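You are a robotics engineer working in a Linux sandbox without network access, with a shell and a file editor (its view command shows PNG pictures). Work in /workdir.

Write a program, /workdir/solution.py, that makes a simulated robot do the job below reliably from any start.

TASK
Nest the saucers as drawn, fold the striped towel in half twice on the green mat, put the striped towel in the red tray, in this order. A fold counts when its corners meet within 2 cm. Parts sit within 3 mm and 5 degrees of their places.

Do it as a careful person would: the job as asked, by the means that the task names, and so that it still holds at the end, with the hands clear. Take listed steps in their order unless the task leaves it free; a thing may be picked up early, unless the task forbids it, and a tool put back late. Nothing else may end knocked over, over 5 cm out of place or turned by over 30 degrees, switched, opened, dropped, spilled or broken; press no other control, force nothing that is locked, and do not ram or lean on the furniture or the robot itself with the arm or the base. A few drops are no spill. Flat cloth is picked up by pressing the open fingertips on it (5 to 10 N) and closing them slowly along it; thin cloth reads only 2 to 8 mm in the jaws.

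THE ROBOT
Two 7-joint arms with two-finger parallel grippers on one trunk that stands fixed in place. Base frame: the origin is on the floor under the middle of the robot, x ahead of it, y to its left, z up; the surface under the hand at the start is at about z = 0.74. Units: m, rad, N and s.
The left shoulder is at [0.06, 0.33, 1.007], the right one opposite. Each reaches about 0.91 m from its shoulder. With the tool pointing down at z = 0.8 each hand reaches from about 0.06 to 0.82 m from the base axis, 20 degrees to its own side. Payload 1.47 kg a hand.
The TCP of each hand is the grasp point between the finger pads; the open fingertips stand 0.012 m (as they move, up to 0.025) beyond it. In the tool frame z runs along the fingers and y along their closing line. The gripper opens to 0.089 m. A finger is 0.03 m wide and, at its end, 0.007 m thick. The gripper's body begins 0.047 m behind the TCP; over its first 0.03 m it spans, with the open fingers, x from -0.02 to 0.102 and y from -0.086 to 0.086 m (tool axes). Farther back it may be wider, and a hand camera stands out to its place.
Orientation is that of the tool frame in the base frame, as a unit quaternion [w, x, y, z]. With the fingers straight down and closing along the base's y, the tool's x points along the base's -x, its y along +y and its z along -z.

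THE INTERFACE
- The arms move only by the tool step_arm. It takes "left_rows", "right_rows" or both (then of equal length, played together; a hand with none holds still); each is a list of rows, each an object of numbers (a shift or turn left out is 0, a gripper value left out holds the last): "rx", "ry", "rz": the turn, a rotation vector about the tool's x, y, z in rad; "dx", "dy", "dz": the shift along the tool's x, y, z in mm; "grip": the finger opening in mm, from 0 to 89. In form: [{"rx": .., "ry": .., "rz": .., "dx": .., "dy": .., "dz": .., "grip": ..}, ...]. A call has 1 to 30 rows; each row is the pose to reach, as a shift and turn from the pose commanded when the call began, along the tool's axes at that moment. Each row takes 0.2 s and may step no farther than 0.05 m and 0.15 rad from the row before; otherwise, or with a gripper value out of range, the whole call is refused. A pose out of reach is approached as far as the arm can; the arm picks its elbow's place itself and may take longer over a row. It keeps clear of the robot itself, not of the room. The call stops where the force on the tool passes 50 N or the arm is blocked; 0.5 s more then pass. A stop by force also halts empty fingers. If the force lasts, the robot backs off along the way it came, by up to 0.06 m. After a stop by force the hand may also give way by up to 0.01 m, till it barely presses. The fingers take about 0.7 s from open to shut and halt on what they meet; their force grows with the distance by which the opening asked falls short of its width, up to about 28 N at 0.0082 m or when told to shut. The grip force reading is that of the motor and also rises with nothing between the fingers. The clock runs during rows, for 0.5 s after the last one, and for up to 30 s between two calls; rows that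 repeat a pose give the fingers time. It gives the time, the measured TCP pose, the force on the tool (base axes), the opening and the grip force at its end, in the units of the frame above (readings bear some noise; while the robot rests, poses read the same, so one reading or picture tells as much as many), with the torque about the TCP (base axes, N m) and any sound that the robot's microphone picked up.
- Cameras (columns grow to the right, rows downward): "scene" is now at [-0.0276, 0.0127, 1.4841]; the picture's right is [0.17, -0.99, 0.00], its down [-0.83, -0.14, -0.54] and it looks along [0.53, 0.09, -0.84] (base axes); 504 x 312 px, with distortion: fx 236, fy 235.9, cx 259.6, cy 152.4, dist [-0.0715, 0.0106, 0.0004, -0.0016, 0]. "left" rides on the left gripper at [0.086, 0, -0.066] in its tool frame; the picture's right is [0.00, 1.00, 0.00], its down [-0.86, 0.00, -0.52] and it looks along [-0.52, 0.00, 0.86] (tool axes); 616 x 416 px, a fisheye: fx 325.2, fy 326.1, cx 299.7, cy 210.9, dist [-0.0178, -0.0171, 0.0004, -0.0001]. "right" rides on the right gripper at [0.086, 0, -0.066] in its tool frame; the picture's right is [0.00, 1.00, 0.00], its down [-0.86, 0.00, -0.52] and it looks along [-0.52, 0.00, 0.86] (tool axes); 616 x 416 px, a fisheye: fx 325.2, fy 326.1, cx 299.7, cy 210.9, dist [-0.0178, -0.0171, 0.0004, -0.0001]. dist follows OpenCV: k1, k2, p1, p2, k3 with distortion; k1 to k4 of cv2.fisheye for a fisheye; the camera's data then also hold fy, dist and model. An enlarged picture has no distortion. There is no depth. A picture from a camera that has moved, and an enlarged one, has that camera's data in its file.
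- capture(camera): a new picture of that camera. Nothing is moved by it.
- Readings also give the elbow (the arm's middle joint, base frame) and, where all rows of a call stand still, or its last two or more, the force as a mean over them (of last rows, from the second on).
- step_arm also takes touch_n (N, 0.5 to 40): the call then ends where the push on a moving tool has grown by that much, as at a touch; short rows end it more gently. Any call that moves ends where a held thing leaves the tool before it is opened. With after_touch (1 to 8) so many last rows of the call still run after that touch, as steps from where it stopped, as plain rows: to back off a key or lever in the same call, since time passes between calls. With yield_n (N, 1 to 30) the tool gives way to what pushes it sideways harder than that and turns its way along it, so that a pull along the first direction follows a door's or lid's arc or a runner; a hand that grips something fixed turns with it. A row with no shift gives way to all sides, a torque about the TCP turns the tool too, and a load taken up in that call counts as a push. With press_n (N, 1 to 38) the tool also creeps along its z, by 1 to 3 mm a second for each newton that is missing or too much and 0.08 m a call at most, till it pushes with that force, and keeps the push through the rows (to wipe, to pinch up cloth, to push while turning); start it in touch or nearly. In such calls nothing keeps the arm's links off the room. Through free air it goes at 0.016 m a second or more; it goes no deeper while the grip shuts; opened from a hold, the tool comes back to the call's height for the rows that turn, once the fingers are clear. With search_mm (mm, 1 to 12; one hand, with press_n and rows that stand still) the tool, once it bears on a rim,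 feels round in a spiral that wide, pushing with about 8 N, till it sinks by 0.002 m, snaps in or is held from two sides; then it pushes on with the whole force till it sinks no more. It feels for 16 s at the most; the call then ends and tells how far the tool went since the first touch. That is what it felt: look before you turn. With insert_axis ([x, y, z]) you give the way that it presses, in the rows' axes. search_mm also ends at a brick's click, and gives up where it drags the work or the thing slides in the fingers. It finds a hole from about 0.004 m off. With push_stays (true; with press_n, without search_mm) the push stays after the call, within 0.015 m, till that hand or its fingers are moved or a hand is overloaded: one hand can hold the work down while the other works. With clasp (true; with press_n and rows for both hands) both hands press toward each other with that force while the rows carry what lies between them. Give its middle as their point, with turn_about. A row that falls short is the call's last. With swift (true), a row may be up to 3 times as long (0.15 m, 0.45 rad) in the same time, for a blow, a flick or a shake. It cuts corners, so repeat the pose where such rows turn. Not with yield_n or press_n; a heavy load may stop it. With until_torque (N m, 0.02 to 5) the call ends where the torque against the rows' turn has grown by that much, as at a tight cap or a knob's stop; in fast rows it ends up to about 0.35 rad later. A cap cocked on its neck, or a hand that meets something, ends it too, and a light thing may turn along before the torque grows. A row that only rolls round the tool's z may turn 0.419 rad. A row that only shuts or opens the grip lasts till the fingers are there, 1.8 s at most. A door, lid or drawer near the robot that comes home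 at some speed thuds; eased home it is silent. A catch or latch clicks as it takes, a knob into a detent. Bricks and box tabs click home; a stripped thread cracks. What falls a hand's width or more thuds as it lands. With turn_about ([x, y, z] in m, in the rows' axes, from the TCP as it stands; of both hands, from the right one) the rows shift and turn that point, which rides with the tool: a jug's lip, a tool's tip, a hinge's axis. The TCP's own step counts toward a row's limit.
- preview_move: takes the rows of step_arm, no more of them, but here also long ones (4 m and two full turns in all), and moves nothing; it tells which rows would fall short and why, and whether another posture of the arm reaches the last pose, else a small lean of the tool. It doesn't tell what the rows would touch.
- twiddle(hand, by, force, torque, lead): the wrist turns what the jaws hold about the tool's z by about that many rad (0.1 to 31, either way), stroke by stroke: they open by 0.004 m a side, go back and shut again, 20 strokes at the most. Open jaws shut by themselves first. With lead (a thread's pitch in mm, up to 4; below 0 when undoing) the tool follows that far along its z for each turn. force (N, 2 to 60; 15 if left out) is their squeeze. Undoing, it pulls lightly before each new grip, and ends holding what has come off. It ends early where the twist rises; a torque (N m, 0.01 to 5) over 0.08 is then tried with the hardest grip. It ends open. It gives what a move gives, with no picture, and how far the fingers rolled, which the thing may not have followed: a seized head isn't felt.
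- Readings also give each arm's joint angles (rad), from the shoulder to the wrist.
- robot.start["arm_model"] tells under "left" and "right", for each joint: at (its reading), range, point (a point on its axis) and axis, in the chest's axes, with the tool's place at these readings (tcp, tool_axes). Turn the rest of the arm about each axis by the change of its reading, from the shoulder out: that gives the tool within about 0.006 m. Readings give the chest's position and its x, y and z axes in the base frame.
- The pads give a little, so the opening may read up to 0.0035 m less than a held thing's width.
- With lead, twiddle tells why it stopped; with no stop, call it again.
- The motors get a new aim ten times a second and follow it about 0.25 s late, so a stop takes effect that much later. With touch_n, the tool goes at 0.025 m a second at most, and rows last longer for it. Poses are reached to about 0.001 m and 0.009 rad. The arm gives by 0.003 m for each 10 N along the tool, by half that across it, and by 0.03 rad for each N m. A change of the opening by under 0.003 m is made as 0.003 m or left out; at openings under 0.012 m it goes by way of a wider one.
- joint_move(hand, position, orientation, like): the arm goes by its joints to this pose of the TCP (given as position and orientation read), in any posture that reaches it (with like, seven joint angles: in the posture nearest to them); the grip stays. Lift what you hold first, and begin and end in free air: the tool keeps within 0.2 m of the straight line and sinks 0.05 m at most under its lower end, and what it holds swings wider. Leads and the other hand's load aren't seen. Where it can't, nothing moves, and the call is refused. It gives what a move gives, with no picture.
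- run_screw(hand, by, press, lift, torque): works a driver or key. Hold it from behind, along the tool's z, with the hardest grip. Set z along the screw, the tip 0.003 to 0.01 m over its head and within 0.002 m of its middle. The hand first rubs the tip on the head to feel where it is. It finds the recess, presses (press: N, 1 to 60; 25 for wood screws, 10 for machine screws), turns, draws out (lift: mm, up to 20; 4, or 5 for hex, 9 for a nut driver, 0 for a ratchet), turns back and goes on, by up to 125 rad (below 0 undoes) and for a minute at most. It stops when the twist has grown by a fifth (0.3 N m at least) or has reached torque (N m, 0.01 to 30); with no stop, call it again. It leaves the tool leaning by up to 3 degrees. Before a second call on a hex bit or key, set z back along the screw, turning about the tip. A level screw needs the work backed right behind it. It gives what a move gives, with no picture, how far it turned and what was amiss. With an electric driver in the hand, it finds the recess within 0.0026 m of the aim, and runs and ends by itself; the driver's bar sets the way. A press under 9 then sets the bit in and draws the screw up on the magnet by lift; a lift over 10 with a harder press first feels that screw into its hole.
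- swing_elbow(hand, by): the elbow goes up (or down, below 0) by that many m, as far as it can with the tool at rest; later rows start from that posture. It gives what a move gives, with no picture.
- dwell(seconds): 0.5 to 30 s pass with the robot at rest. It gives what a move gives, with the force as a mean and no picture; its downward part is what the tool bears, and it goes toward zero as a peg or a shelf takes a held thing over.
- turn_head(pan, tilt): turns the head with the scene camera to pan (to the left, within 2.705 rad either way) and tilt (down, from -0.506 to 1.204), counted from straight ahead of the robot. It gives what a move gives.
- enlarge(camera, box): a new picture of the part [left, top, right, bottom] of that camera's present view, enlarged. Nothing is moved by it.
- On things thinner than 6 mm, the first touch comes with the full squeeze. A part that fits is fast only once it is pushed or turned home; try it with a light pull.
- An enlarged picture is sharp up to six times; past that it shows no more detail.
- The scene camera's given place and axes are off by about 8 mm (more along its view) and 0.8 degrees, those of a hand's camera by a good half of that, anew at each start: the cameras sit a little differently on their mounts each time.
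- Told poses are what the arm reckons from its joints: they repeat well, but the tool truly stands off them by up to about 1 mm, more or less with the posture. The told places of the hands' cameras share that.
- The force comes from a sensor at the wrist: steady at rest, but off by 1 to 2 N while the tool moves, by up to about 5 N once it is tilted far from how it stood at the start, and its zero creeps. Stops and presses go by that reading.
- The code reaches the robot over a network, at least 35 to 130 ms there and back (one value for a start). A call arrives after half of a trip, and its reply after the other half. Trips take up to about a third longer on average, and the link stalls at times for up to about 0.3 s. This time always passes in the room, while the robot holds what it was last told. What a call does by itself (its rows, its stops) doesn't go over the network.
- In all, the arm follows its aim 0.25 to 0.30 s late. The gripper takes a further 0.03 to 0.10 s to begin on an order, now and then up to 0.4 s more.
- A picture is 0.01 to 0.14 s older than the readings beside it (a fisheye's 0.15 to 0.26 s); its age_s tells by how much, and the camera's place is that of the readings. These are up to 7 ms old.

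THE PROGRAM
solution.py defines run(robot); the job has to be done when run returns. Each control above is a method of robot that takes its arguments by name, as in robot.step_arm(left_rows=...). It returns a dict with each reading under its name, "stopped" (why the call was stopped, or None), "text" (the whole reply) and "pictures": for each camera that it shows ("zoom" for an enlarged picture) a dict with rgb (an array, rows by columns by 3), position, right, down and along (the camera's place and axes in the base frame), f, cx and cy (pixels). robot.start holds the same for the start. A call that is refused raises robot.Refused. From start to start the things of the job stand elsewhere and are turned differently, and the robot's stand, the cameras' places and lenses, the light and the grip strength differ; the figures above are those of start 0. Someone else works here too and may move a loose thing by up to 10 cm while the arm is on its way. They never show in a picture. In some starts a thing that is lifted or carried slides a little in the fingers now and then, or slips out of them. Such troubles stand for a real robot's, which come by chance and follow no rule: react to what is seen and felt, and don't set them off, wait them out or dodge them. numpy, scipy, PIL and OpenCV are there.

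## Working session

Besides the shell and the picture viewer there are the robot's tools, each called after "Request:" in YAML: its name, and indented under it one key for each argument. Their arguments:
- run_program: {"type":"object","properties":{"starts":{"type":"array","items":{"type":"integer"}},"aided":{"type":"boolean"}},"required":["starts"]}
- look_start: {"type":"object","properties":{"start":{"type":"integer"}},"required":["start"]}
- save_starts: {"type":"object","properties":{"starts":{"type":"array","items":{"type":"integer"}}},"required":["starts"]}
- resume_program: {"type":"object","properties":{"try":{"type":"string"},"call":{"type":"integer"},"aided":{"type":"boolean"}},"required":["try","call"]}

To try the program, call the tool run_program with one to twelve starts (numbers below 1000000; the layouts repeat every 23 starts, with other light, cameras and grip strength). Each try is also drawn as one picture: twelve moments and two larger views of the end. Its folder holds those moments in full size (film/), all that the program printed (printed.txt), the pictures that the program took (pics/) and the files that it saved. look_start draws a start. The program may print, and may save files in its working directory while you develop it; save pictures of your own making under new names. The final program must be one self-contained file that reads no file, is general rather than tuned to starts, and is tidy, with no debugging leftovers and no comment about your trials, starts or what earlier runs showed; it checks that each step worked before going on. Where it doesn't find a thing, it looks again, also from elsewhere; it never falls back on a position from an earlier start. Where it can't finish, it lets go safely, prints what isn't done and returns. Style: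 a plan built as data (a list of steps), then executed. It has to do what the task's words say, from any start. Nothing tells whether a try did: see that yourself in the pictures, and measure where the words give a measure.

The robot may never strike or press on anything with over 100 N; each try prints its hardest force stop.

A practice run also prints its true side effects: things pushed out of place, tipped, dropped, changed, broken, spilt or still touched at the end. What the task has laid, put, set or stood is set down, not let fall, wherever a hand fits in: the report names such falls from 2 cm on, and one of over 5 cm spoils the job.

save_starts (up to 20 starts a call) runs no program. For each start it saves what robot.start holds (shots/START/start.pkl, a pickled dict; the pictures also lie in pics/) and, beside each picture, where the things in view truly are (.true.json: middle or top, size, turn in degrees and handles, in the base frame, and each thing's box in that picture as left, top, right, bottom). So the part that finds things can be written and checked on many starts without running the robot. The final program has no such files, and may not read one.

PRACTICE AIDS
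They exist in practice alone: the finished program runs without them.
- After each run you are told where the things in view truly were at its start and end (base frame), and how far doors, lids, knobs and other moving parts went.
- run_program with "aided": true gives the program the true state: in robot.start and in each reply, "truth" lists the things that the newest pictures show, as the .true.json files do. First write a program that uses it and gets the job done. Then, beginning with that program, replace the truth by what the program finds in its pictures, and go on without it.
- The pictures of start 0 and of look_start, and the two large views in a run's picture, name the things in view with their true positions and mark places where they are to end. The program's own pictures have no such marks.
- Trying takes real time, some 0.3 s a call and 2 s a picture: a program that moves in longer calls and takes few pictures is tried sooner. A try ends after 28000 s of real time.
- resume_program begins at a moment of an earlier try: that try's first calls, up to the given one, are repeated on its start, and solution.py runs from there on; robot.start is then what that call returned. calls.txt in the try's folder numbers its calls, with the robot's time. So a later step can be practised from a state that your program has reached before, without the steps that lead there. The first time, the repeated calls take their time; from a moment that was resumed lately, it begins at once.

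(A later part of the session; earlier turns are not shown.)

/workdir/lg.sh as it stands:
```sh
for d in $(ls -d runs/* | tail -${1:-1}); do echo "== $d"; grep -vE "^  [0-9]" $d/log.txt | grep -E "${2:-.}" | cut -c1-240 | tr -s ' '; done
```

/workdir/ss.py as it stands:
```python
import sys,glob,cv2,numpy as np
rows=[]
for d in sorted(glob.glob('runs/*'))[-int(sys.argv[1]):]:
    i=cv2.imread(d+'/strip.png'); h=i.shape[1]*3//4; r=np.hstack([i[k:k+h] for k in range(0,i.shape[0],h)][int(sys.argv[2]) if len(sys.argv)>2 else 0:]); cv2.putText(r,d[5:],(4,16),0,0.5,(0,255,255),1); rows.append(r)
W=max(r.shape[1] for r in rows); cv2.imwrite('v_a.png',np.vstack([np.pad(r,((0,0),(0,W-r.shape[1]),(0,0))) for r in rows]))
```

```bash
cd /workdir; sh lg.sh 2 "^(W|END|CRASH|[a-z])"; python3 ss.py 2
```

```text
== runs/116_start16
W 22 at [-88,250] rot -3 edges [269,249,283,272] true [293,370,269,371]
W 32 at [-14,7] rot 4 edges [265,424,300,424] true [258,421,294,423]
W 42 at [32,1] rot 0 edges [304,424,302,426] true [299,419,297,421]
W 54 at [2,0] rot 0 edges [304,421,304,427] true [300,416,299,423]
spread the towel on the mat: the towel does not lie smooth on the mat
W 66 at [33,0] rot 0 edges [302,427,304,423] true [299,422,299,417]
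W 76 at [1,0] rot -0 edges [304,421,304,427] true [300,416,298,423]
spread the towel on the mat: the towel does not lie smooth on the mat
W 88 at [32,0] rot -0 edges [301,427,303,422] true [299,423,298,415]
W 98 at [1,1] rot -0 edges [304,422,304,428] true [300,418,298,423]
spread the towel on the mat: the towel does not lie smooth on the mat
END max 517 FR[423,-2,3] NR[421,-300,1] NL[3,-300,0] outline [-374,-140,1][-374,-558,2][-76,-560,4][-74,-137,1]
== runs/116_start2
W 23 at [-71,337] rot 10 edges [299,268,303,312] true [296,388,299,342]
W 33 at [-57,14] rot 17 edges [273,365,298,422] true [258,402,290,423]
W 44 at [34,2] rot -0 edges [301,412,303,416] true [298,418,296,423]
W 55 at [5,2] rot 0 edges [302,413,305,418] true [299,420,298,422]
W lifted 2.5/22 2.5/22 [151,187][-147,182][-143,-186][153,-178]
W 75 at [2,-29] rot 3 edges [303,211,300,208] F[-2,2] N[-3,-1]
W lifted 5.3/22 11.5/22 [111,-94][-104,-84][-104,-88][103,-95]
W 96 at [-67,55] rot 7 edges [134,219,194,181] FR[-43,-40,-2] NR[-41,-28,-6] NL[-57,6,-6] max 59
fold the towel again: the second fold does not lie right
END max 59 FR[40,-43,-2] NR[28,-41,-6] NL[-6,-57,-6] outline [-368,-255,14][-369,-471,9][-185,-413,7][-248,-244,7]
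```

View /workdir/v_a.png

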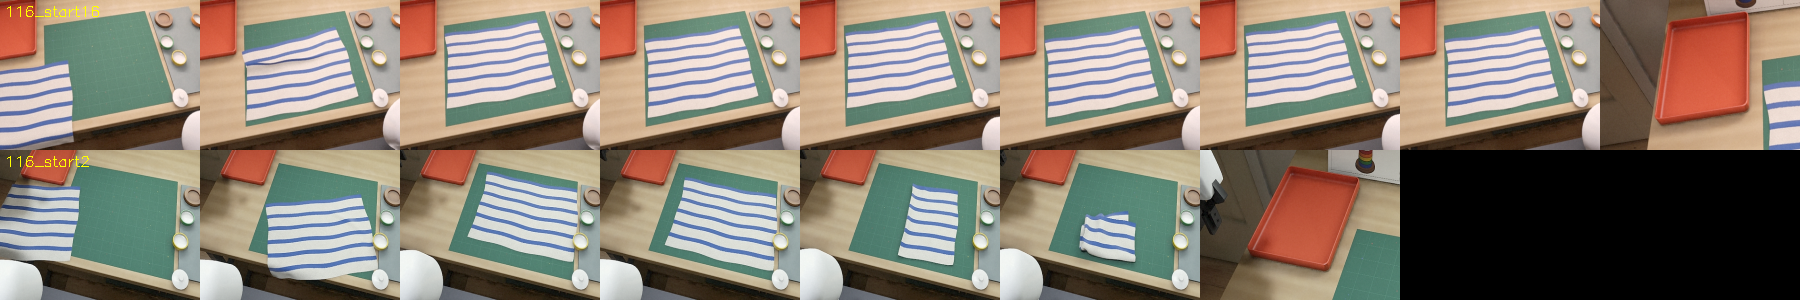

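```bash
cd /workdir; ls; ls src dev; wc -l src/*; cat src/i_fold.py
```

```text
__pycache__
b.sh
dev
ed.py
hz.py
hz2.py
last.sh
lg.sh
mont.py
pics
runs
sheet.py
shots
show.sh
sl.sh
solution.py
src
ss.py
st.py
start0
v.sh
v_a.png
v_b.png
dev:
cam.py
e1.py
e10.py
e11.py
e12.py
e13.py
e14.py
e15.py
e16.py
e17.py
e18.py
e19.py
e2.py
e20.py
e21.py
e22.py
e23.py
e24.py
e25.py
e26.py
e27.py
e28.py
e3.py
e30.py
e31.py
e32.py
e33.py
e34.py
e35.py
e36.py
e37.py
e38.py
e39.py
e4.py
e40.py
e41.py
e42.py
e43.py
e44.py
e45.py
e46.py
e47.py
e48.py
e5.py
e6.py
e7.py
e8.py
e9.py
lay.py
m10.txt
m16.txt
m2.txt
m24.txt
m7.txt
old_fold.py
p1.py
p2.py
p3.py
r0.py
rs.py
s1.py
sh1.py
t_bias.py
t_cand.py
tv.py
x0.py
x1.py
z_log.py

src:
a_head.py
b_arms.py
c_view.py
d_mat.py
e_round.py
f_towel.py
g_job.py
h_nest.py
i_fold.py
j_plan.py
   58 src/a_head.py
  185 src/b_arms.py
   72 src/c_view.py
  144 src/d_mat.py
  145 src/e_round.py
   91 src/f_towel.py
   40 src/g_job.py
  250 src/h_nest.py
  226 src/i_fold.py
   41 src/j_plan.py
 1252 total
# ---------------------------------------------------------------------------------------------- handling cloth

def see_towel(job, **camera_sides):
    """Park the hands, facing as asked, and find the towel."""
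    job.arms.park(**camera_sides)
    job.towel_view = job.table_view()
    towel = find_towel(job.towel_view, job.mat)
    if towel is None:
        raise Trouble("the towel is not in sight")
    return towel


def press_on_towel(job, poses, gap, force):
    """Set the open fingertips down at these poses and press, unless the towel has been moved meanwhile."""
    arms = job.arms
    low = {}
    for hand, goal in poses.items():
        lean = within_reach(hand, goal)[4:]
        low[hand] = pose(goal[:3] + Z * (0.003 + 0.015 * np.linalg.norm(lean)), goal[3], lean, gap)
    arms.move({hand: shifted(goal, Z * 0.057) for hand, goal in low.items()}, grip=gap)
    arms.move({hand: shifted(goal, Z * 0.027) for hand, goal in low.items()}, 0.02)
    if stripes_have_moved(job.towel_view, job.table_view(), job.mat):
        raise Trouble("the towel has been moved")
    arms.move(low, 0.02)
    arms.press(poses, force)


def closing_gaps(gap):
    return [float(narrower) for narrower in np.arange(gap - 3.1, 11, -3.1)] + [0.0, 0.0]


def check_cloth_held(arms, hands):
    if min(arms.gap(hand) for hand in hands) < 0.8:
        raise Trouble("the towel is not in the fingers")


def pinch(job, poses, gap, force):
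    """Gather a pleat of flat cloth between the fingers."""
    press_on_towel(job, poses, gap, force)
    job.arms.step({hand: [{"grip": narrower} for narrower in closing_gaps(gap)] for hand in poses}, press_n=force)


def bite(job, holds, inward, gap, force, cant, most_lean):
    """Take an edge: one finger holds the cloth down while the other, lower by cant, ploughs in under it.

    holds gives for each hand the place of the inner finger and the yaw."""
    def jaws(place, yaw, opening):
        lean = inward[:2] * min(most_lean, cant * 1000 / (max(opening, 8) + 7))
        across = tool_axes(yaw, lean)[:, 1]
        return pose(place - across * np.sign(across @ inward) * max(opening, 6) / 2000, yaw, lean)

    first = {hand: jaws(place, yaw, gap) for hand, (place, yaw) in holds.items()}
    press_on_towel(job, {hand: np.r_[at(start, TABLE), start[3:]] for hand, start in first.items()}, gap, force)
    job.arms.step({hand: [dict(row(first[hand], jaws(place, yaw, narrower)), grip=narrower)
                          for narrower in closing_gaps(gap)] for hand, (place, yaw) in holds.items()}, press_n=force)


def shut_firmly(arms, hands):
    """Fingers may halt on cloth with hardly any squeeze; opened a little and shut again, they close fully."""
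    arms.settle()
    for _ in range(3):
        weak = [hand for hand in hands if arms.readings[hand + "_finger_force"] < 12]
        if weak:
            arms.step({hand: [{"grip": arms.gap(hand) + 3.1}, {"grip": 0.0}] for hand in weak})


def lift_cloth(arms, hands):
    shut_firmly(arms, hands)
    arms.move({hand: np.r_[at(arms.pose(hand), TABLE + 0.046), arms.pose(hand)[3:]] for hand in hands}, 0.01, grip=0)
    check_cloth_held(arms, hands)


def carry_cloth(arms, paths, stride):
    stopped = arms.follow(paths, stride)
    if stopped:
        raise Trouble(f"carrying the towel was stopped: {stopped}")
    check_cloth_held(arms, paths)


def carry_stages(arms, stages, stride):
    carry_cloth(arms, {hand: [stage[hand] for stage in stages] for hand in stages[0]}, stride)


# ---------------------------------------------------------------------------------------------- folding

def folding_place(mat):
    """Where the open towel lies wholly on the mat and best within reach of both hands."""
    return np.array([min(max(mat.centre[0] - 0.045, 0.45), mat.centre[0] + 0.04),
                     np.clip(0.0, mat.centre[1] - 0.025, mat.centre[1] + 0.025), TABLE])


def lies_ready(towel, mat):
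    """Whether the towel lies open, smooth and square at the folding place."""
    return (towel.misfit(TOWEL_DEPTH, TOWEL_WIDTH) < 0.007 and towel.left[1] > np.cos(0.07)
            and apart(towel.centre, folding_place(mat)) < 0.025)


def drag_in(job, towel):
    """Drag the towel onto the mat by the middle of its right edge."""
    arms = job.arms
    ahead = level(towel.far_right - towel.near_right)
    start = towel.far_right - ahead * TOWEL_DEPTH / 2 + leftward(ahead) * 0.03
    end = folding_place(job.mat) - Y * (TOWEL_WIDTH / 2 - 0.03)
    press_on_towel(job, {"right": pose(start + Z * 0.002, facing("right", leftward(ahead)))}, 89, 6)
    height = arms.pose("right")[2]
    for point in (start + (end - start) * [1, 0.55, 0], end):
        arms.move({"right": pose(at(point, height), facing("right", Y))}, 0.02, press_n=6)


def pull_edge(job, corners, outward, reach):
    """Press near two corners, and draw them taut to lie square, this far from the folding place."""
    arms = job.arms
    left = level(corners["left"] - corners["right"])
    inward = leftward(left) * (outward @ X)
    press_on_towel(job, {hand: pose(corners[hand] + inward * 0.025 - left * SIDE[hand] * 0.035 + Z * 0.002,
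                                    facing(hand, -left * SIDE[hand])) for hand in HANDS}, 20, 5)
    middle = folding_place(job.mat) + outward * (reach - 0.025)
    spare = max(0.0, (middle - (corners["left"] + corners["right"]) / 2) @ outward + 0.025)
    for short in (spare / 2, 0.0):
        arms.move({hand: pose(at(middle - outward * short + Y * SIDE[hand] * (TOWEL_WIDTH / 2 - 0.034),
                                 arms.pose(hand)[2]), facing(hand, -Y * SIDE[hand])) for hand in HANDS},
                  0.012, press_n=5)


def spread(job):
    """Bring the towel to the folding place, and draw it smooth by its far and its near corners."""
    towel = see_towel(job, left=-Y, right=Y)
    if towel.centre[1] - folding_place(job.mat)[1] > 0.06:
        drag_in(job, towel)
        towel = see_towel(job, left=-Y, right=Y)
    if not lies_ready(towel, job.mat):
        pull_edge(job, {"left": towel.far_left, "right": towel.far_right}, X, TOWEL_DEPTH / 2 + 0.035)
        towel = see_towel(job, left=-Y, right=Y)
        pull_edge(job, {"left": towel.near_left, "right": towel.near_right}, -X, TOWEL_DEPTH / 2)
        if not lies_ready(see_towel(job, left=-X, right=X), job.mat):
            raise Trouble("the towel does not lie smooth on the mat")


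def fold_across(job):
    """Lift the towel by its middle line till the halves hang together, and lay it down with the spine to the left."""
    arms = job.arms
    towel = see_towel(job, left=-X, right=X)
    ahead = -leftward(towel.left)
    far = (towel.far_left + towel.far_right) / 2 - ahead * 0.022
    near = (towel.near_left + towel.near_right) / 2 + ahead * 0.022
    pinch(job, {"right": pose(far + Z * 0.002, facing("right", ahead)),
                "left": pose(near + Z * 0.002, facing("left", -ahead))}, 44, 6)
    lift_cloth(arms, HANDS)
    dev_lifted(job)

    def line(y, height, lean):
        return {hand: pose(np.array([folding_place(job.mat)[0] + sign * apart(far, near) / 2, y, TABLE + height]),
                           facing(hand, X * sign), (0.0, -lean)) for hand, sign in (("right", 1), ("left", -1))}

    touchdown = max(min(-0.09, job.mat.centre[1] - 0.025), job.stack.centre[1] + 0.13)
    raised = {hand: np.r_[at(arms.pose(hand), TABLE + 0.15), arms.pose(hand)[3], 0.0, 0.0] for hand in HANDS}
    carry_stages(arms, [raised, line((towel.centre[1] + touchdown) / 2, 0.222, 0.0), line(touchdown, 0.222, 0.0)], 0.015)
    carry_stages(arms, [line(touchdown + 0.01, 0.205, 0.0), line(touchdown + 0.21, 0.008, 0.3)], 0.012)
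    arms.grip(HANDS, 25)
    arms.draw_back(HANDS, 0.07)
    if see_towel(job, left=Y, right=-Y).misfit(TOWEL_DEPTH, TOWEL_WIDTH / 2) > 0.03:
        raise Trouble("the first fold does not lie right")


def fold_ahead(job):
    """Lift both layers by their middle line, and lay them down with the new spine to the near side."""
    arms = job.arms
    towel = see_towel(job, left=Y, right=-Y)
    ahead = towel.ahead
    left = leftward(ahead)
    holds = {"left": (towel.far_left + towel.near_left) / 2 - left * 0.025,
             "right": (towel.far_right + towel.near_right) / 2 + left * 0.02}

    def line(forward, height, lean):
        return {hand: pose(holds[hand] + ahead * forward + Z * height, facing(hand, left * SIDE[hand]), ahead * lean)
                for hand in HANDS}

    pinch(job, line(0.0, 0.002, 0.0), 86, 8)
    lift_cloth(arms, HANDS)
    dev_lifted(job)
    carry_stages(arms, [line(0.0, 0.1, 0.0), line(0.04, 0.132, 0.0), line(0.09, 0.132, 0.0)], 0.015)
    carry_stages(arms, [line(0.08, 0.107, 0.0), line(-0.047, 0.012, 0.6)], 0.012)
    arms.grip(HANDS, 20)
    arms.draw_back(HANDS, 0.07)
    if see_towel(job, left=X).misfit(TOWEL_DEPTH / 2, TOWEL_WIDTH / 2) > 0.035:
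        raise Trouble("the second fold does not lie right")


def see_tray(job):
    tray = find_tray(job.eyes.enlarge(at(job.mat.point(0.2, 0.375), TRAY_RIM), 0.27, 0.25))
    if tray is None:
        raise Trouble("the red tray is not in sight")
    return tray


def towing_path(head, tail, way):
    """Points and headings of a thing that is drawn by its head along a way."""
    length, steps = apart(head, tail), []
    for goal in way:
        for head in np.linspace(head, goal, int(apart(head, goal) / 0.015) + 2)[1:]:
            steps.append((head, level(head - tail)))
            tail = head - steps[-1][1] * length
    return steps


def stow(job):
    """Draw the folded towel by its spine, like a sled, over the tray's near wall and lengthwise into the tray."""
    arms = job.arms
    towel = see_towel(job, left=X)
    tray = see_tray(job)
    side = level(towel.far_left - towel.near_left)
    forward = leftward(side)
    spine = (towel.far_left + towel.near_left) / 2
    bite(job, {"left": (spine - forward * 0.024, facing("left", side))}, -forward, 40, 9, 0.005, 0.18)
    lift_cloth(arms, ["left"])
    head = at(arms.pose("left"), TABLE)
    way = [tray.point(-0.29, -0.05), tray.point(-0.22, 0.04), tray.point(-0.1, 0.03), tray.point(0.07, 0.0)]
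    path = [pose(at(point, TABLE + 0.07), facing("left", -leftward(forward)), -forward * 0.2)
            for point, forward in towing_path(head, head - forward * 0.14, way)]
    last = pose(at(tray.point(0.10, 0.0), TABLE + 0.025), path[-1][3], path[-1][4:] * 2)
    carry_cloth(arms, {"left": path + [last]}, 0.02)
    arms.grip(["left"], 22)
    arms.draw_back(["left"], 0.08)
    arms.park()
```

```bash
cd /workdir; cat src/a_head.py src/b_arms.py src/j_plan.py
```

```text
"""Nest the saucers, fold the striped towel twice on the green mat, and put it in the red tray.

Lengths are in metres and angles in radians; finger gaps are in millimetres, as the robot takes them.
"""
from collections import namedtuple

import cv2
import numpy as np
from scipy.optimize import least_squares
from scipy.spatial.transform import Rotation

PI = np.pi
X, Y, Z = np.eye(3)
HANDS = ("left", "right")

TABLE = 0.740
BOARD = TABLE + 0.006
MAT_SIZE = np.array([0.40, 0.48])
TRAY_SIZE = np.array([0.21, 0.27])
TRAY_RIM = TABLE + 0.025
TOWEL_DEPTH, TOWEL_WIDTH = 0.30, 0.42


class Trouble(Exception):
    """A step did not go as it should."""


def level(vector):
    """The horizontal unit vector along a vector."""
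    flat = np.array([vector[0], vector[1], 0.0])
    return flat / np.linalg.norm(flat)


def leftward(vector):
    return np.cross(Z, vector)


def heading(vector):
    return np.arctan2(vector[1], vector[0])


def along(angle):
    return np.array([np.cos(angle), np.sin(angle), 0.0])


def at(point, height):
    return np.array([point[0], point[1], height])


def apart(a, b):
    """The horizontal distance between two points."""
    return float(np.hypot(a[0] - b[0], a[1] - b[1]))


def unit(vectors):
    return vectors / np.linalg.norm(vectors, axis=-1, keepdims=True)


# ---------------------------------------------------------------------------------------------- arms

FINGER = 0.024
WRIST_TO_TIPS = 0.271
COMFORTABLE_REACH = 0.695
SHORTEST_REACH = 0.21
SHOULDERS = {"left": np.array([0.06, 0.33, 1.007]), "right": np.array([0.06, -0.33, 1.007])}
SIDE = {"left": 1, "right": -1}
PARKED_JOINTS = [-0.46, -0.3, 0.0, 2.2, 0.0, 1.2, -0.46]


def finger_length(gap):
    """How far the fingertips stand beyond the TCP at this gap."""
    return float(np.interp(gap, [0, 6, 15, 30, 45, 60, 75, 89],
                           [0.0242, 0.0249, 0.0253, 0.0249, 0.0235, 0.0211, 0.0172, 0.0122]))


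def tool_axes(yaw, lean):
    """The axes of a tool that points down, is turned by yaw, and whose fingers lean along the vector lean."""
    tilt = Rotation.from_rotvec([lean[1], -lean[0], 0.0])
    return (tilt * Rotation.from_euler("z", yaw)).as_matrix() @ np.diag([-1.0, 1.0, -1.0])


def lean_of(direction):
    """The lean that points the fingers along this direction."""
    sideways = np.hypot(direction[0], direction[1])
    return direction[:2] / max(sideways, 1e-9) * np.arctan2(sideways, -direction[2])


def facing(hand, camera_side):
    """The yaw, within the wrist's range, that puts the hand's camera on this side of the fingers."""
    yaw = heading(camera_side) - PI
    return yaw + 2 * PI * np.round((2.6 * SIDE[hand] - yaw) / (2 * PI))


def pose(point, yaw, lean=(0.0, 0.0), gap=None):
    """A hand's pose: the point between its fingertips, its yaw and its lean. Wide jaws are shorter: give their gap."""
    shortfall = 0.0 if gap is None else FINGER - finger_length(gap)
    return np.r_[point + tool_axes(yaw, lean)[:, 2] * shortfall, yaw, lean[0], lean[1]]


def shifted(hand_pose, shift):
    return np.r_[hand_pose[:3] + shift, hand_pose[3:]]


def within_reach(hand, hand_pose):
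    """The pose, with the fingers leaning outward or inward as much as the arm needs to get there."""
    lean = hand_pose[4:].copy()
    for _ in range(80):
        wrist = hand_pose[:3] - tool_axes(hand_pose[3], lean)[:, 2] * WRIST_TO_TIPS - SHOULDERS[hand]
        if np.linalg.norm(wrist) > COMFORTABLE_REACH:
            lean += 0.01 * X[:2]
        elif np.hypot(wrist[0], wrist[1]) < SHORTEST_REACH:
            lean -= 0.01 * level(hand_pose[:3] - SHOULDERS[hand])[:2]
        else:
            break
    return np.r_[hand_pose[:4], lean]


def row(start, goal):
    """The row of step_arm that leads from one pose to another."""
    first, last = tool_axes(start[3], start[4:]), tool_axes(goal[3], goal[4:])
    shift = first.T @ (goal[:3] - last[:, 2] * FINGER - start[:3] + first[:, 2] * FINGER)
    turn = Rotation.from_matrix(first.T @ last).as_rotvec()
    return dict(zip(("dx", "dy", "dz", "rx", "ry", "rz"), map(float, np.r_[shift * 1000, turn])))


def in_rows(starts, goals, stride):
    """The way from one pose for each hand to another, in steps that are short enough for a row."""
    change = goals - starts
    turn = np.abs(change[:, 3]) + 1.2 * np.linalg.norm(change[:, 4:], axis=1)
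    count = int(max(np.linalg.norm(change[:, :3], axis=1).max() / stride, turn.max() / 0.13)) + 1
    return list(np.linspace(starts, goals, count + 1)[1:])


class Arms:
    """Both arms, moved by poses in the base frame."""

    def __init__(self, robot):
        self.robot = robot
        self.readings = robot.start

    def pose(self, hand):
        w, x, y, z = self.readings[hand + "_orientation"]
        axes = Rotation.from_quat([x, y, z, w]).as_matrix()
        lean = lean_of(axes[:, 2])
        upright = np.diag([-1.0, 1.0, -1.0]) @ tool_axes(0.0, lean).T @ axes
        point = np.array(self.readings[hand + "_position"]) + axes[:, 2] * FINGER
        return np.r_[point, facing(hand, upright[:, 0]), lean]

    def axes(self, hand):
        now = self.pose(hand)
        return tool_axes(now[3], now[4:])

    def gap(self, hand):
        return self.readings[hand + "_opening"] * 1000

    def holds(self, hand):
        return self.gap(hand) > 0.8 and self.readings[hand + "_finger_force"] > 3

    def step(self, rows, **options):
        """One call of step_arm. Returns why it stopped early, or None."""
        self.readings = self.robot.step_arm(**{hand + "_rows": rows[hand] for hand in rows}, **options)
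        return self.readings["stopped"]

    def follow(self, paths, stride=0.04, grip=None, **options):
        """Lead the hands together through lists of poses, a stride a row. Returns why they stopped early, or None."""
        hands = list(paths)
        keys = np.array([[self.pose(hand)] + list(paths[hand]) for hand in hands]).swapaxes(0, 1)
        track = [keys[0]]
        for a, b in zip(keys[:-1], keys[1:]):
            for goal in in_rows(a, b, stride):
                track += in_rows(track[-1], np.array([within_reach(*pair) for pair in zip(hands, goal)]), stride)
        track = track[1:]
        while track:
            count = min(len(track), 30)
            while np.abs(track[count - 1][:, 3] - track[0][:, 3]).max() > 2.6:
                count -= 1
            part, track = track[:count], track[count:]
            rows = {hand: [row(self.pose(hand), goal[i]) for goal in part] for i, hand in enumerate(hands)}
            if grip is not None:
                rows = {hand: [dict(entry, grip=float(grip)) for entry in rows[hand]] for hand in hands}
            stopped = self.step(rows, **options)
            if stopped:
                return stopped
            for i, hand in enumerate(hands):
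                if np.linalg.norm(self.pose(hand)[:3] - part[-1][i, :3]) > 0.012 and "press_n" not in options:
                    raise Trouble(f"the {hand} hand does not get to {np.round(part[-1][i, :3], 2)}")
        return None

    def move(self, goals, stride=0.04, **options):
        return self.follow({hand: [goal] for hand, goal in goals.items()}, stride, **options)

    def grip(self, hands, gap):
        self.step({hand: [{"grip": float(gap)}] * 2 for hand in hands})

    def settle(self):
        self.readings = self.robot.dwell(seconds=0.5)

    def press(self, hands, force):
        self.step({hand: [{}] * 5 for hand in hands}, press_n=force)

    def rise(self, hands, height, stride=0.025):
        """Go straight up to a height, whatever drops from the fingers on the way."""
        for _ in range(3):
            low = [hand for hand in hands if self.pose(hand)[2] < height - 0.005]
            if not low or not self.move({hand: np.r_[at(self.pose(hand), height), self.pose(hand)[3:]]
                                         for hand in low}, stride):
                return

    def draw_back(self, hands, distance):
        """Draw the fingers back along their own length."""
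        self.move({hand: shifted(self.pose(hand), -self.axes(hand)[:, 2] * distance) for hand in hands}, 0.02)

    def parked(self, hand, camera_side=X):
        yaw = np.clip(facing(hand, camera_side) * SIDE[hand], 1.2, 5.0) * SIDE[hand]
        return pose(np.array([0.40, 0.50 * SIDE[hand], 0.98]), yaw)

    def park(self, **camera_sides):
        """Take the hands out of the scene camera's view, and turn those named toward facing as asked."""
        self.rise(HANDS, TABLE + 0.13)
        goals = {hand: self.parked(hand, camera_sides.get(hand, -along(self.pose(hand)[3]))) for hand in HANDS}
        clear = {hand: shifted(self.pose(hand), Y * SIDE[hand] * 0.14 + Z * 0.04) for hand in HANDS
                 if self.pose(hand)[1] * SIDE[hand] < 0.25}
        if len(clear) == 2:
            self.move(clear)
        goals = {hand: goal for hand, goal in goals.items() if np.abs(goal - self.pose(hand)).max() > 0.02}
        if goals:
            self.move(goals)
        for hand in HANDS:
            if abs(self.readings[hand + "_joint angles"][2]) > 0.3:
                self.take_posture(hand, self.pose(hand))

    def take_posture(self, hand, goal):
        """Go to a parked pose by the joints, with the elbow up and the wrist not wound round."""
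        x, y, z, w = Rotation.from_matrix(tool_axes(goal[3], goal[4:])).as_quat()
        like = PARKED_JOINTS[:6] + [PARKED_JOINTS[6] + abs(goal[3]) - PI]
        self.readings = self.robot.joint_move(hand=hand, position=list(goal[:3] + Z * FINGER),
                                              orientation=[w, x, y, z], like=like)

    def unwind(self):
        for hand in HANDS:
            self.take_posture(hand, self.parked(hand))


# ---------------------------------------------------------------------------------------------- the plan

Step = namedtuple("Step", "title action arguments tries")

PLAN = [
    Step("survey the table", survey, (), 3),
    *[Step(f"nest the {name} part", nest, (name,), 5) for name in NESTING_ORDER],
    Step("spread the towel on the mat", spread, (), 3),
    Step("fold the towel once", fold_across, (), 1),
    Step("fold the towel again", fold_ahead, (), 1),
    Step("put the towel in the tray", stow, (), 1),
]


def let_go(job):
    """Set down whatever is held, open the hands and take them clear."""
    arms = job.arms
    try:
        for hand in HANDS:
            if arms.holds(hand):
                arms.move({hand: np.r_[at(arms.pose(hand), TABLE), arms.pose(hand)[3:]]}, 0.01, touch_n=4)
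                arms.grip([hand], min(arms.gap(hand) + 20, 89))
        arms.park()
    except (Trouble, arms.robot.Refused):
        arms.unwind()


def run(robot):
    job = Job(robot)
    for number, step in enumerate(PLAN):
        for _ in range(step.tries):
            try:
                step.action(job, *step.arguments)
                break
            except (Trouble, robot.Refused) as trouble:
                print(f"{step.title}: {trouble}")
                let_go(job)
        else:
            print("Not done:", "; ".join(later.title for later in PLAN[number:]))
            return
    print("Done.")
```

```bash
cd /workdir; cat src/c_view.py src/f_towel.py src/g_job.py; cat dev/z_log.py dev/r0.py dev/rs.py b.sh lg.sh
```

```text
# ---------------------------------------------------------------------------------------------- cameras

class View:
    """A picture with its camera's geometry, corrected by the error of the camera's mount."""

    def __init__(self, camera, picture, body, mount=np.zeros(6)):
        self.camera, self.picture, self.body = camera, picture, body
        self.rgb = np.asarray(picture["rgb"], np.float32)
        self.told_axes = np.array([picture["right"], picture["down"], picture["along"]]).T
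        self.remount(mount)

    def remount(self, mount):
        """mount: the camera's shift and turn, in the axes of its body."""
        self.position = np.array(self.picture["position"]) + self.body @ mount[:3]
        self.axes = Rotation.from_rotvec(self.body @ mount[3:]).as_matrix() @ self.told_axes
        return self

    def project(self, points):
        local = (np.asarray(points, float) - self.position) @ self.axes
        depth = np.maximum(local[..., 2], 1e-6)
        a, b = local[..., 0] / depth, local[..., 1] / depth
        k = self.picture.get("dist")
        if k is not None and self.picture.get("model") == "fisheye":
            radius = np.hypot(a, b) + 1e-12
            t = np.arctan(radius)
            scale = t * (1 + k[0] * t ** 2 + k[1] * t ** 4 + k[2] * t ** 6 + k[3] * t ** 8) / radius
            a, b = a * scale, b * scale
        elif k is not None:
            r2 = np.minimum(a * a + b * b, 2.5)
            scale = 1 + k[0] * r2 + k[1] * r2 ** 2 + k[4] * r2 ** 3
            a, b = (a * scale + 2 * k[2] * a * b + k[3] * (r2 + 2 * a * a),
                    b * scale + k[2] * (r2 + 2 * b * b) + 2 * k[3] * a * b)
        focal = self.picture["f"]
        return np.stack([focal * a + self.picture["cx"], self.picture.get("fy", focal) * b + self.picture["cy"]], -1)

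    def colours(self, points):
        """The colours at a two-dimensional array of points; black outside the picture."""
        pixels = np.clip(self.project(points), -10, 5000).astype(np.float32)
        return cv2.remap(self.rgb, pixels[..., 0], pixels[..., 1], cv2.INTER_LINEAR)


class Eyes:
    """The cameras, with what has been learnt about their mounts."""

    def __init__(self, robot):
        self.robot = robot
        self.mounts = {camera: np.zeros(6) for camera in ("scene",) + HANDS}
        self.head = None

    def look(self, camera):
        picture = self.robot.capture(camera=camera)["pictures"][camera]
        body = np.array([picture["right"], picture["down"], picture["along"]]).T
        view = View(camera, picture, body, self.mounts[camera])
        if camera == "scene":
            self.head = view
        return view

    def aim_head(self, point):
        self.robot.turn_head(pan=float(np.clip(heading(point), -1.0, 1.0)),
                             tilt=float(np.clip(np.arctan2(0.74, np.hypot(point[0], point[1]) + 0.03), 0.5, 1.15)))
        return self.look("scene")

    def enlarge(self, centre, half_x, half_y):
        """The scene camera's enlarged picture of a rectangle of the table."""
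        corners = [centre + X * i * half_x + Y * j * half_y for i in (-1, 1) for j in (-1, 1)]
        pixels = self.head.remount(self.mounts["scene"]).project(corners)
        size = np.array(self.head.rgb.shape[1::-1])
        box = np.r_[np.clip(pixels.min(0), 0, size - 40), np.clip(pixels.max(0), 40, size)]
        picture = self.robot.enlarge(camera="scene", box=[int(side) for side in box])["pictures"]["zoom"]
        return View("scene", picture, self.head.body, self.mounts["scene"])


# ---------------------------------------------------------------------------------------------- the towel in a picture

CELL = 0.0015


class Towel(namedtuple("Towel", "far_left near_left near_right far_right area")):
    """The outline of the towel as it lies. Its stripes run from its right edge to its left."""

    @property
    def centre(self):
        return np.mean(self[:4], axis=0)

    @property
    def ahead(self):
        return level(self.far_left + self.far_right - self.near_left - self.near_right)

    @property
    def left(self):
        return level(self.far_left + self.near_left - self.far_right - self.near_right)

    def misfit(self, depth, width):
        """By how much the worst of its edges differs from those of a rectangle of this size."""
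        edges = [apart(self[i], self[(i + 1) % 4]) for i in range(4)]
        return np.abs(np.array(edges) - [depth, width, depth, width]).max()


def is_stripe(rgb):
    over_red, over_blue = tints(rgb)
    return (over_blue < -0.25) & (over_red - over_blue > 0.38)


def closed(mask, size):
    disc = cv2.getStructuringElement(cv2.MORPH_ELLIPSE, (size, size))
    return cv2.morphologyEx(mask.astype(np.uint8), cv2.MORPH_CLOSE, disc) > 0


def towel_ground(mat):
    """The part of the table where the towel can lie."""
    return grid(at(mat.point(0.06, 0.16), TABLE + 0.003), 0.32, 0.39, CELL)


def towel_patch(view, mat, points):
    """Which of the points the towel covers, and which its stripes."""
    rgb = cv2.GaussianBlur(view.colours(points), (5, 5), 0.8)
    stripes = tidy(is_stripe(rgb), 3) > 0
    striped = largest_patch(closed(stripes, 41))
    between = tidy(striped & ~stripes, 9) > 0
    if between.sum() < 200:
        return None, None
    colours = np.stack(tints(rgb), -1)
    inset = mat.inset(points)
    white = np.median(colours[between], axis=0)
    wood = np.median(colours[(inset < -0.01) & (inset > -0.04) & (mat.local(points)[..., 0] > 0.2)], axis=0)
    pale = np.linalg.norm(colours - white, axis=-1) < 0.55 * np.linalg.norm(wood - white)
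    brightness = np.median(rgb[between][:, 0])
    near_stripes = cv2.distanceTransform((~striped).astype(np.uint8), cv2.DIST_L2, 3) * CELL < 0.075
    cloth = np.where(inset > 0.003, ~is_mat(rgb) & ~is_red(rgb), pale & (rgb[..., 0] > 0.3 * brightness))
    patch = largest_patch(tidy(closed((cloth | stripes) & near_stripes, 5), 5))
    return patch, stripes & patch


def stripe_direction(stripes):
    """The direction of the stripes, toward the left."""
    smooth = cv2.GaussianBlur(stripes.astype(np.float32), (0, 0), 2.5)
    by_x, by_y = np.gradient(smooth)
    return leftward(along(0.5 * np.arctan2(2 * np.sum(by_x * by_y), np.sum(by_x ** 2 - by_y ** 2))))


def find_towel(view, mat):
    """The towel's outline; None if it is not seen."""
    points = towel_ground(mat)
    patch, stripes = towel_patch(view, mat, points)
    if patch is None:
        return None
    left = stripe_direction(stripes)
    covered = at(np.zeros(2), TABLE) + points[patch] * [1, 1, 0]
    corners = []
    for ahead_sign, left_sign in ((1, 1), (-1, 1), (-1, -1), (1, -1)):
        outward = level(left * left_sign - leftward(left) * ahead_sign)
        corners.append(covered[np.argsort(covered @ outward)[-6:]].mean(0) + outward * 0.003)
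    return Towel(*corners, patch.sum() * CELL ** 2)


def stripes_have_moved(before, after, mat):
    """Whether stripes show where there were none. Arms in the view only hide stripes, so they do not count."""
    points = towel_ground(mat)
    old, new = (is_stripe(cv2.GaussianBlur(view.colours(points), (5, 5), 0.8)) for view in (before, after))
    strange = tidy(new & ~cv2.dilate(old.astype(np.uint8), np.ones((5, 5), np.uint8)).astype(bool), 3)
    return strange.sum() > 0.025 * old.sum()


# ---------------------------------------------------------------------------------------------- the job's state

class Job:
    """The robot, and what is known about the table."""

    def __init__(self, robot):
        self.arms, self.eyes = Arms(robot), Eyes(robot)
        self.mat = None
        self.stack = None
        self.nested = []
        self.handled = set()
        self.towel_view = None

    def hand_view(self):
        self.arms.settle()
        return self.eyes.look("right")

    def table_view(self):
        return self.eyes.enlarge(self.mat.point(0.0, 0.04), 0.25, 0.30)


def survey(job):
    """Find the mat, and learn from its edges how the cameras sit on their mounts."""
    arms, eyes = job.arms, job.eyes
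    arms.unwind()
    for aim in ((0.5, 0.0), (0.5, -0.3), (0.5, 0.3), (0.8, 0.0)):
        mat = rough_mat(eyes.aim_head(aim))
        if mat is not None:
            break
    else:
        raise Trouble("the green mat is not in sight")
    eyes.aim_head(mat.centre)
    views = [eyes.enlarge(mat.point(0.0, 0.04), 0.25, 0.30)]
    for yaw, ahead, height in ((-1.5 * PI, 0.0, 0.96), (-PI, -0.02, 0.96), (-0.3, 0.03, 0.90), (-PI / 2, 0.0, 0.96)):
        arms.move({"right": pose(at(mat.point(ahead, -0.14), height), yaw)}, grip=89)
        views.append(job.hand_view())
    job.mat, mounts = calibrate(views, mat)
    eyes.mounts.update(mounts)



# ======== development only
import builtins, json, traceback, time as _time
np.set_printoptions(precision=1,suppress=True,linewidth=220)
_LOG=open('log.txt','w'); _TR=open('truth.jsonl','w')
def print(*a): builtins.print(*a,file=_LOG,flush=True)
T={}; LAST={}; STRIP=[]
class Spy:
    def __init__(s,r):
        s.r=r; s.start=r.start; s.Refused=r.Refused; s.n=0; s.see(r.start)
    def see(s,r):
        for t in r.get('truth',[]): T[t['name']]=t
        if 'time' in r: LAST['time']=r['time']
    def __getattr__(s,name):
        f=getattr(s.r,name)
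        def g(**k):
            s.n+=1; r=f(**k); s.see(r); LAST['n']=s.n
            if r.get('truth') and name in('capture','enlarge'): builtins.print(json.dumps({'n':s.n,'truth':r['truth']}),file=_TR,flush=True)
            if name in('step_arm','joint_move'):
                std=('time','left_','right_','chest','head pan','left joints allow','right joints allow','stops so far','stopped in')
                for h in HANDS:
                    if h+'_rows' in k or k.get('hand')==h: print(f"  {s.n} t{r['time']:.1f}",h,r[h+'_position'],'F',r[h+'_ft_force'],'op',r[h+'_opening'],r[h+'_finger_force'],'j',[r[h+'_joint angles'][q] for q in (2,6)],(r['stopped'] or '')[:60])
                for l in r['text'].split('\n'):
                    if not l.startswith(std): print('    #',s.n,l[:200])
            return r
        return g
def tname(n): return {'lid':'saucer lid','stand':'saucer stand'}.get(n,n+' mixing saucer')
def mm(v): return str(np.round(np.array(v)*1000).astype(int).tolist()).replace(' ','')
def wrap(name,after):
    f=globals()[name]
    def g(*a,**k):
        r=f(*a,**k)
        try: after(r,*a,**k)
        except Exception: print('logfail',traceback.format_exc())
        return r
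    globals()[name]=g
def _fr(r,view,name,*a,**k):
    t=T.get(tname(name))
    if r is None: print('R',LAST['n'],name,'NONE'); return
    s=f"R {LAST['n']} {name} sup {r.support:.2f} tilt {np.degrees(np.arccos(r.axis[2])):.1f}"
    if t: s+=f"/{t['tilt']} err {(r.centre-r.axis*(shape_of(name).rim-t['size'][2]/2)-t['centre'])*1000}"
    print(s)
wrap('find_round',_fr)
_seat=seat
def seat(job,name,nb):
    a=job.arms; mv=a.move; pr=a.press; H=[]
    global holding; h0=holding
    def holding(*x): H.append(h0(*x)); return H[-1]
    def move(g,*x,**k):
        r=mv(g,*x,**k)
        if 'touch_n' in k: print('R touch',bool(r),(a.pose('right')-H[-1])[:3]*1000)
        return r
    def press(*x): pr(*x); print('R pressed',(a.pose('right')-H[-1])[:3]*1000)
    a.move=move; a.press=press
    try: return _seat(job,name,nb)
    finally: a.move=mv; a.press=pr; holding=h0
def dev_released(job,name):
    s=fit_round(job.hand_view(),shape_of(name),home_of(job,name)); t=T.get(tname(name)); st=T.get('saucer stand')
    print('R released',name,'sup %.2f'%s.support,'A-home(tool)',(s.centre-home_of(job,name))@job.arms.axes('right')*1000,np.degrees(s.axis[:2]),mm(np.array(t['centre'])-st['centre']) if t else '',mm(st['centre'][:2]) if st else '')
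def dev_lifted(job):
    a=job.arms; job.eyes.robot.capture(camera='scene'); t=T.get('striped towel'); s='W lifted '+' '.join('%.1f/%.0f'%(a.gap(h),a.readings[h+'_finger_force']) for h in HANDS)
    if t: m=(a.pose('left')+a.pose('right'))[:3]/2; s+=' '+''.join(mm((np.array(q)-m)[:2]) for q in t['own_corners'])
    print(s)
wrap('see_held',lambda r,job,name,v:print('R',LAST['n'],'held',r[0]*1000,np.degrees(r[1][:2])))
def _tw(r,job,**k):
    t=T.get('striped towel'); o=folding_place(job.mat); s=f"W {LAST['n']} at {mm((r.centre-o)[:2])} rot {np.degrees(heading(r.left))-90:.0f} edges "+mm([apart(r[i],r[(i+1)%4]) for i in range(4)])
    if t:
        c=np.array(t['own_corners']); d=np.linalg.norm(c[:,None]-c[None],axis=2)*1000
        if d[0,3]>100: s+=' true '+mm([d[i,(i+1)%4]/1000 for i in range(4)])
        elif d[0,1]>100: s+=' F'+mm((c[3]-c[0])[:2])+' N'+mm((c[2]-c[1])[:2])
        else: s+=' FR'+mm(c[3]-c[0])+' NR'+mm(c[2]-c[0])+' NL'+mm(c[1]-c[0])+' max %.0f'%d.max()
    key=np.array(r[:4])
    if 'key' not in LAST or np.abs(key-LAST['key']).max()>0.004: print(s); STRIP.append(job.towel_view.rgb)
    LAST['key']=key
wrap('see_towel',_tw)
def _cal(r,views,mat):
    t=T.get('green mat'); print('C mat',mm(r[0].centre[:2]),(r[0].centre-t['top'])[:2]*1000 if t else '',{k:np.r_[v[:3]*1000,np.degrees(v[3:])] for k,v in r[1].items()})
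wrap('calibrate',_cal)
def snap(job,centre=None,h=0.17):
    v=job.eyes.enlarge(job.mat.point(0,0) if centre is None else centre,h,h*1.25); STRIP.append(v.rgb)
_run=run
def _fake(job): job.stack=Sighting(at(job.mat.point(0.13,-0.307),0.834),Z,1)
def dev_plan():
    if DEV.get('only')=='towel': PLAN[1:7]=[Step('fake',_fake,(),1)]
    if DEV.get('only')=='nest': PLAN[7:]=[]
def run(robot):
    spy=Spy(robot)
    dev_plan()
    for i,st in enumerate(PLAN):
        def act(job,*a,_f=st.action,_t=st.title):
            LAST['job']=job; print('STEP',spy.n,_t,'t=%.0f'%LAST['time']); return _f(job,*a)
        PLAN[i]=st._replace(action=act)
    try: _run(spy)
    except Exception: print('CRASH',[l.strip() for l in traceback.format_exc().splitlines() if "solution.py" in l][-3:],traceback.format_exc().splitlines()[-1])
    job=LAST['job']
    try:
        if DEV.get('only')!='towel':
            snap(job,job.mat.point(0.1,-0.3)); st=T.get('saucer stand')
            if st: print('STACK',mm((np.array(st['centre'])-job.mat.point(0.13,-0.3075))[:2]),[mm(np.array(T[tname(n)]['centre'])-st['centre'])+str(T[tname(n)]['tilt']) for n in NESTING_ORDER])
        snap(job,job.mat.point(0.2,0.375)); t=T.get('striped towel') if DEV.get('only')!='nest' else None
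        if t:
            c=np.array(t['own_corners']); R=np.array([[0,-1,0],[1,0,0],[0,0,1]]); print('END max',round(1000*np.linalg.norm(c[:,None]-c[None],axis=2).max()),'FR'+mm(R@(c[3]-c[0])),'NR'+mm(R@(c[2]-c[0])),'NL'+mm(R@(c[1]-c[0])),'outline',''.join(mm(np.array(q)-job.mat.point(0.2,0.375)) for q in t['corners']))
        if DEV.get('leaflet'): job.eyes.aim_head(job.mat.point(0.45,0.2)); STRIP.append(job.eyes.enlarge(at(job.mat.point(0.42,0.14),0.87),0.14,0.22).rgb)
        ims=[cv2.resize((255*(i/255.)**0.7).astype(np.uint8),(200,150),interpolation=cv2.INTER_AREA) for i in STRIP]
        cv2.imwrite('strip.png',np.vstack(ims)[...,::-1])
    except Exception: print('endfail',traceback.format_exc())
def resumed(robot):
    spy=Spy(robot); job=Job(spy); LAST['job']=job
    job.mat=Rectangle(np.array(DEV['mat']),DEV['ang'],MAT_SIZE); job.eyes.mounts={k:np.array(v) for k,v in DEV['mounts'].items()}
    _fake(job); job.arms.settle(); job.eyes.look('scene'); return job
def corners(job,tag=None):
    job.eyes.robot.capture(camera='scene'); c=np.array(T['striped towel']['own_corners'])
    if tag: print('W',tag,'FR-FL',mm(c[3]-c[0]),'NR-NL',mm(c[2]-c[1]),'FL',mm(c[0]-job.mat.centre),'NL',mm(c[1]-job.mat.centre))
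    return c
def run(robot):
    try: main(resumed(robot))
    except Exception: print('CRASH',[l.strip() for l in traceback.format_exc().splitlines() if "solution.py" in l][-3:],traceback.format_exc().splitlines()[-1])
    if STRIP: cv2.imwrite('strip.png',np.vstack([cv2.resize(i.astype(np.uint8),(300,225),interpolation=cv2.INTER_AREA) for i in STRIP])[...,::-1])
def four(job,tag):
    job.eyes.robot.capture(camera='scene'); t=T['striped towel']; c=np.array(t['own_corners'])
    print('W',tag,'FL',mm((c[0]-job.mat.centre)[:2]),'FR',mm(c[3]-c[0]),'NR',mm(c[2]-c[0]),'NL',mm(c[1]-c[0]),'max %.0f'%(1000*np.linalg.norm(c[:,None]-c[None],axis=2).max()),'top %.0f'%((t['top_z']-TABLE)*1000)); return c
def shot(job,centre,hx=0.13,hy=0.17):
    STRIP.append(job.eyes.enlarge(at(centre,TABLE),hx,hy).rgb)
def st(a,hs=HANDS): return ' '.join('%.1f/%.0f'%(a.gap(h),a.readings[h+'_finger_force']) for h in hs)
def blind(job):
    global stripes_have_moved
    stripes_have_moved=lambda *a:False; job.table_view=lambda:None
import sys
exec(open('/workdir/dev/tv.py').read())
R=Run('runs/'+sys.argv[1])
print(f"mat={np.round(R.mat.centre,4).tolist()},ang={R.mat.angle:.4f},mounts={ {k:np.round(v,5).tolist() for k,v in R.mounts.items()} }")
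cd /workdir; (cat src/*.py dev/z_log.py; for f in $2; do cat dev/$f.py; done; echo "DEV=dict($1)") > solution.py; python3 -m py_compile solution.py && python3 -m pyflakes solution.py 2>/dev/null | head
for d in $(ls -d runs/* | tail -${1:-1}); do echo "== $d"; grep -vE "^  [0-9]" $d/log.txt | grep -E "${2:-.}" | cut -c1-240 | tr -s ' '; done
```

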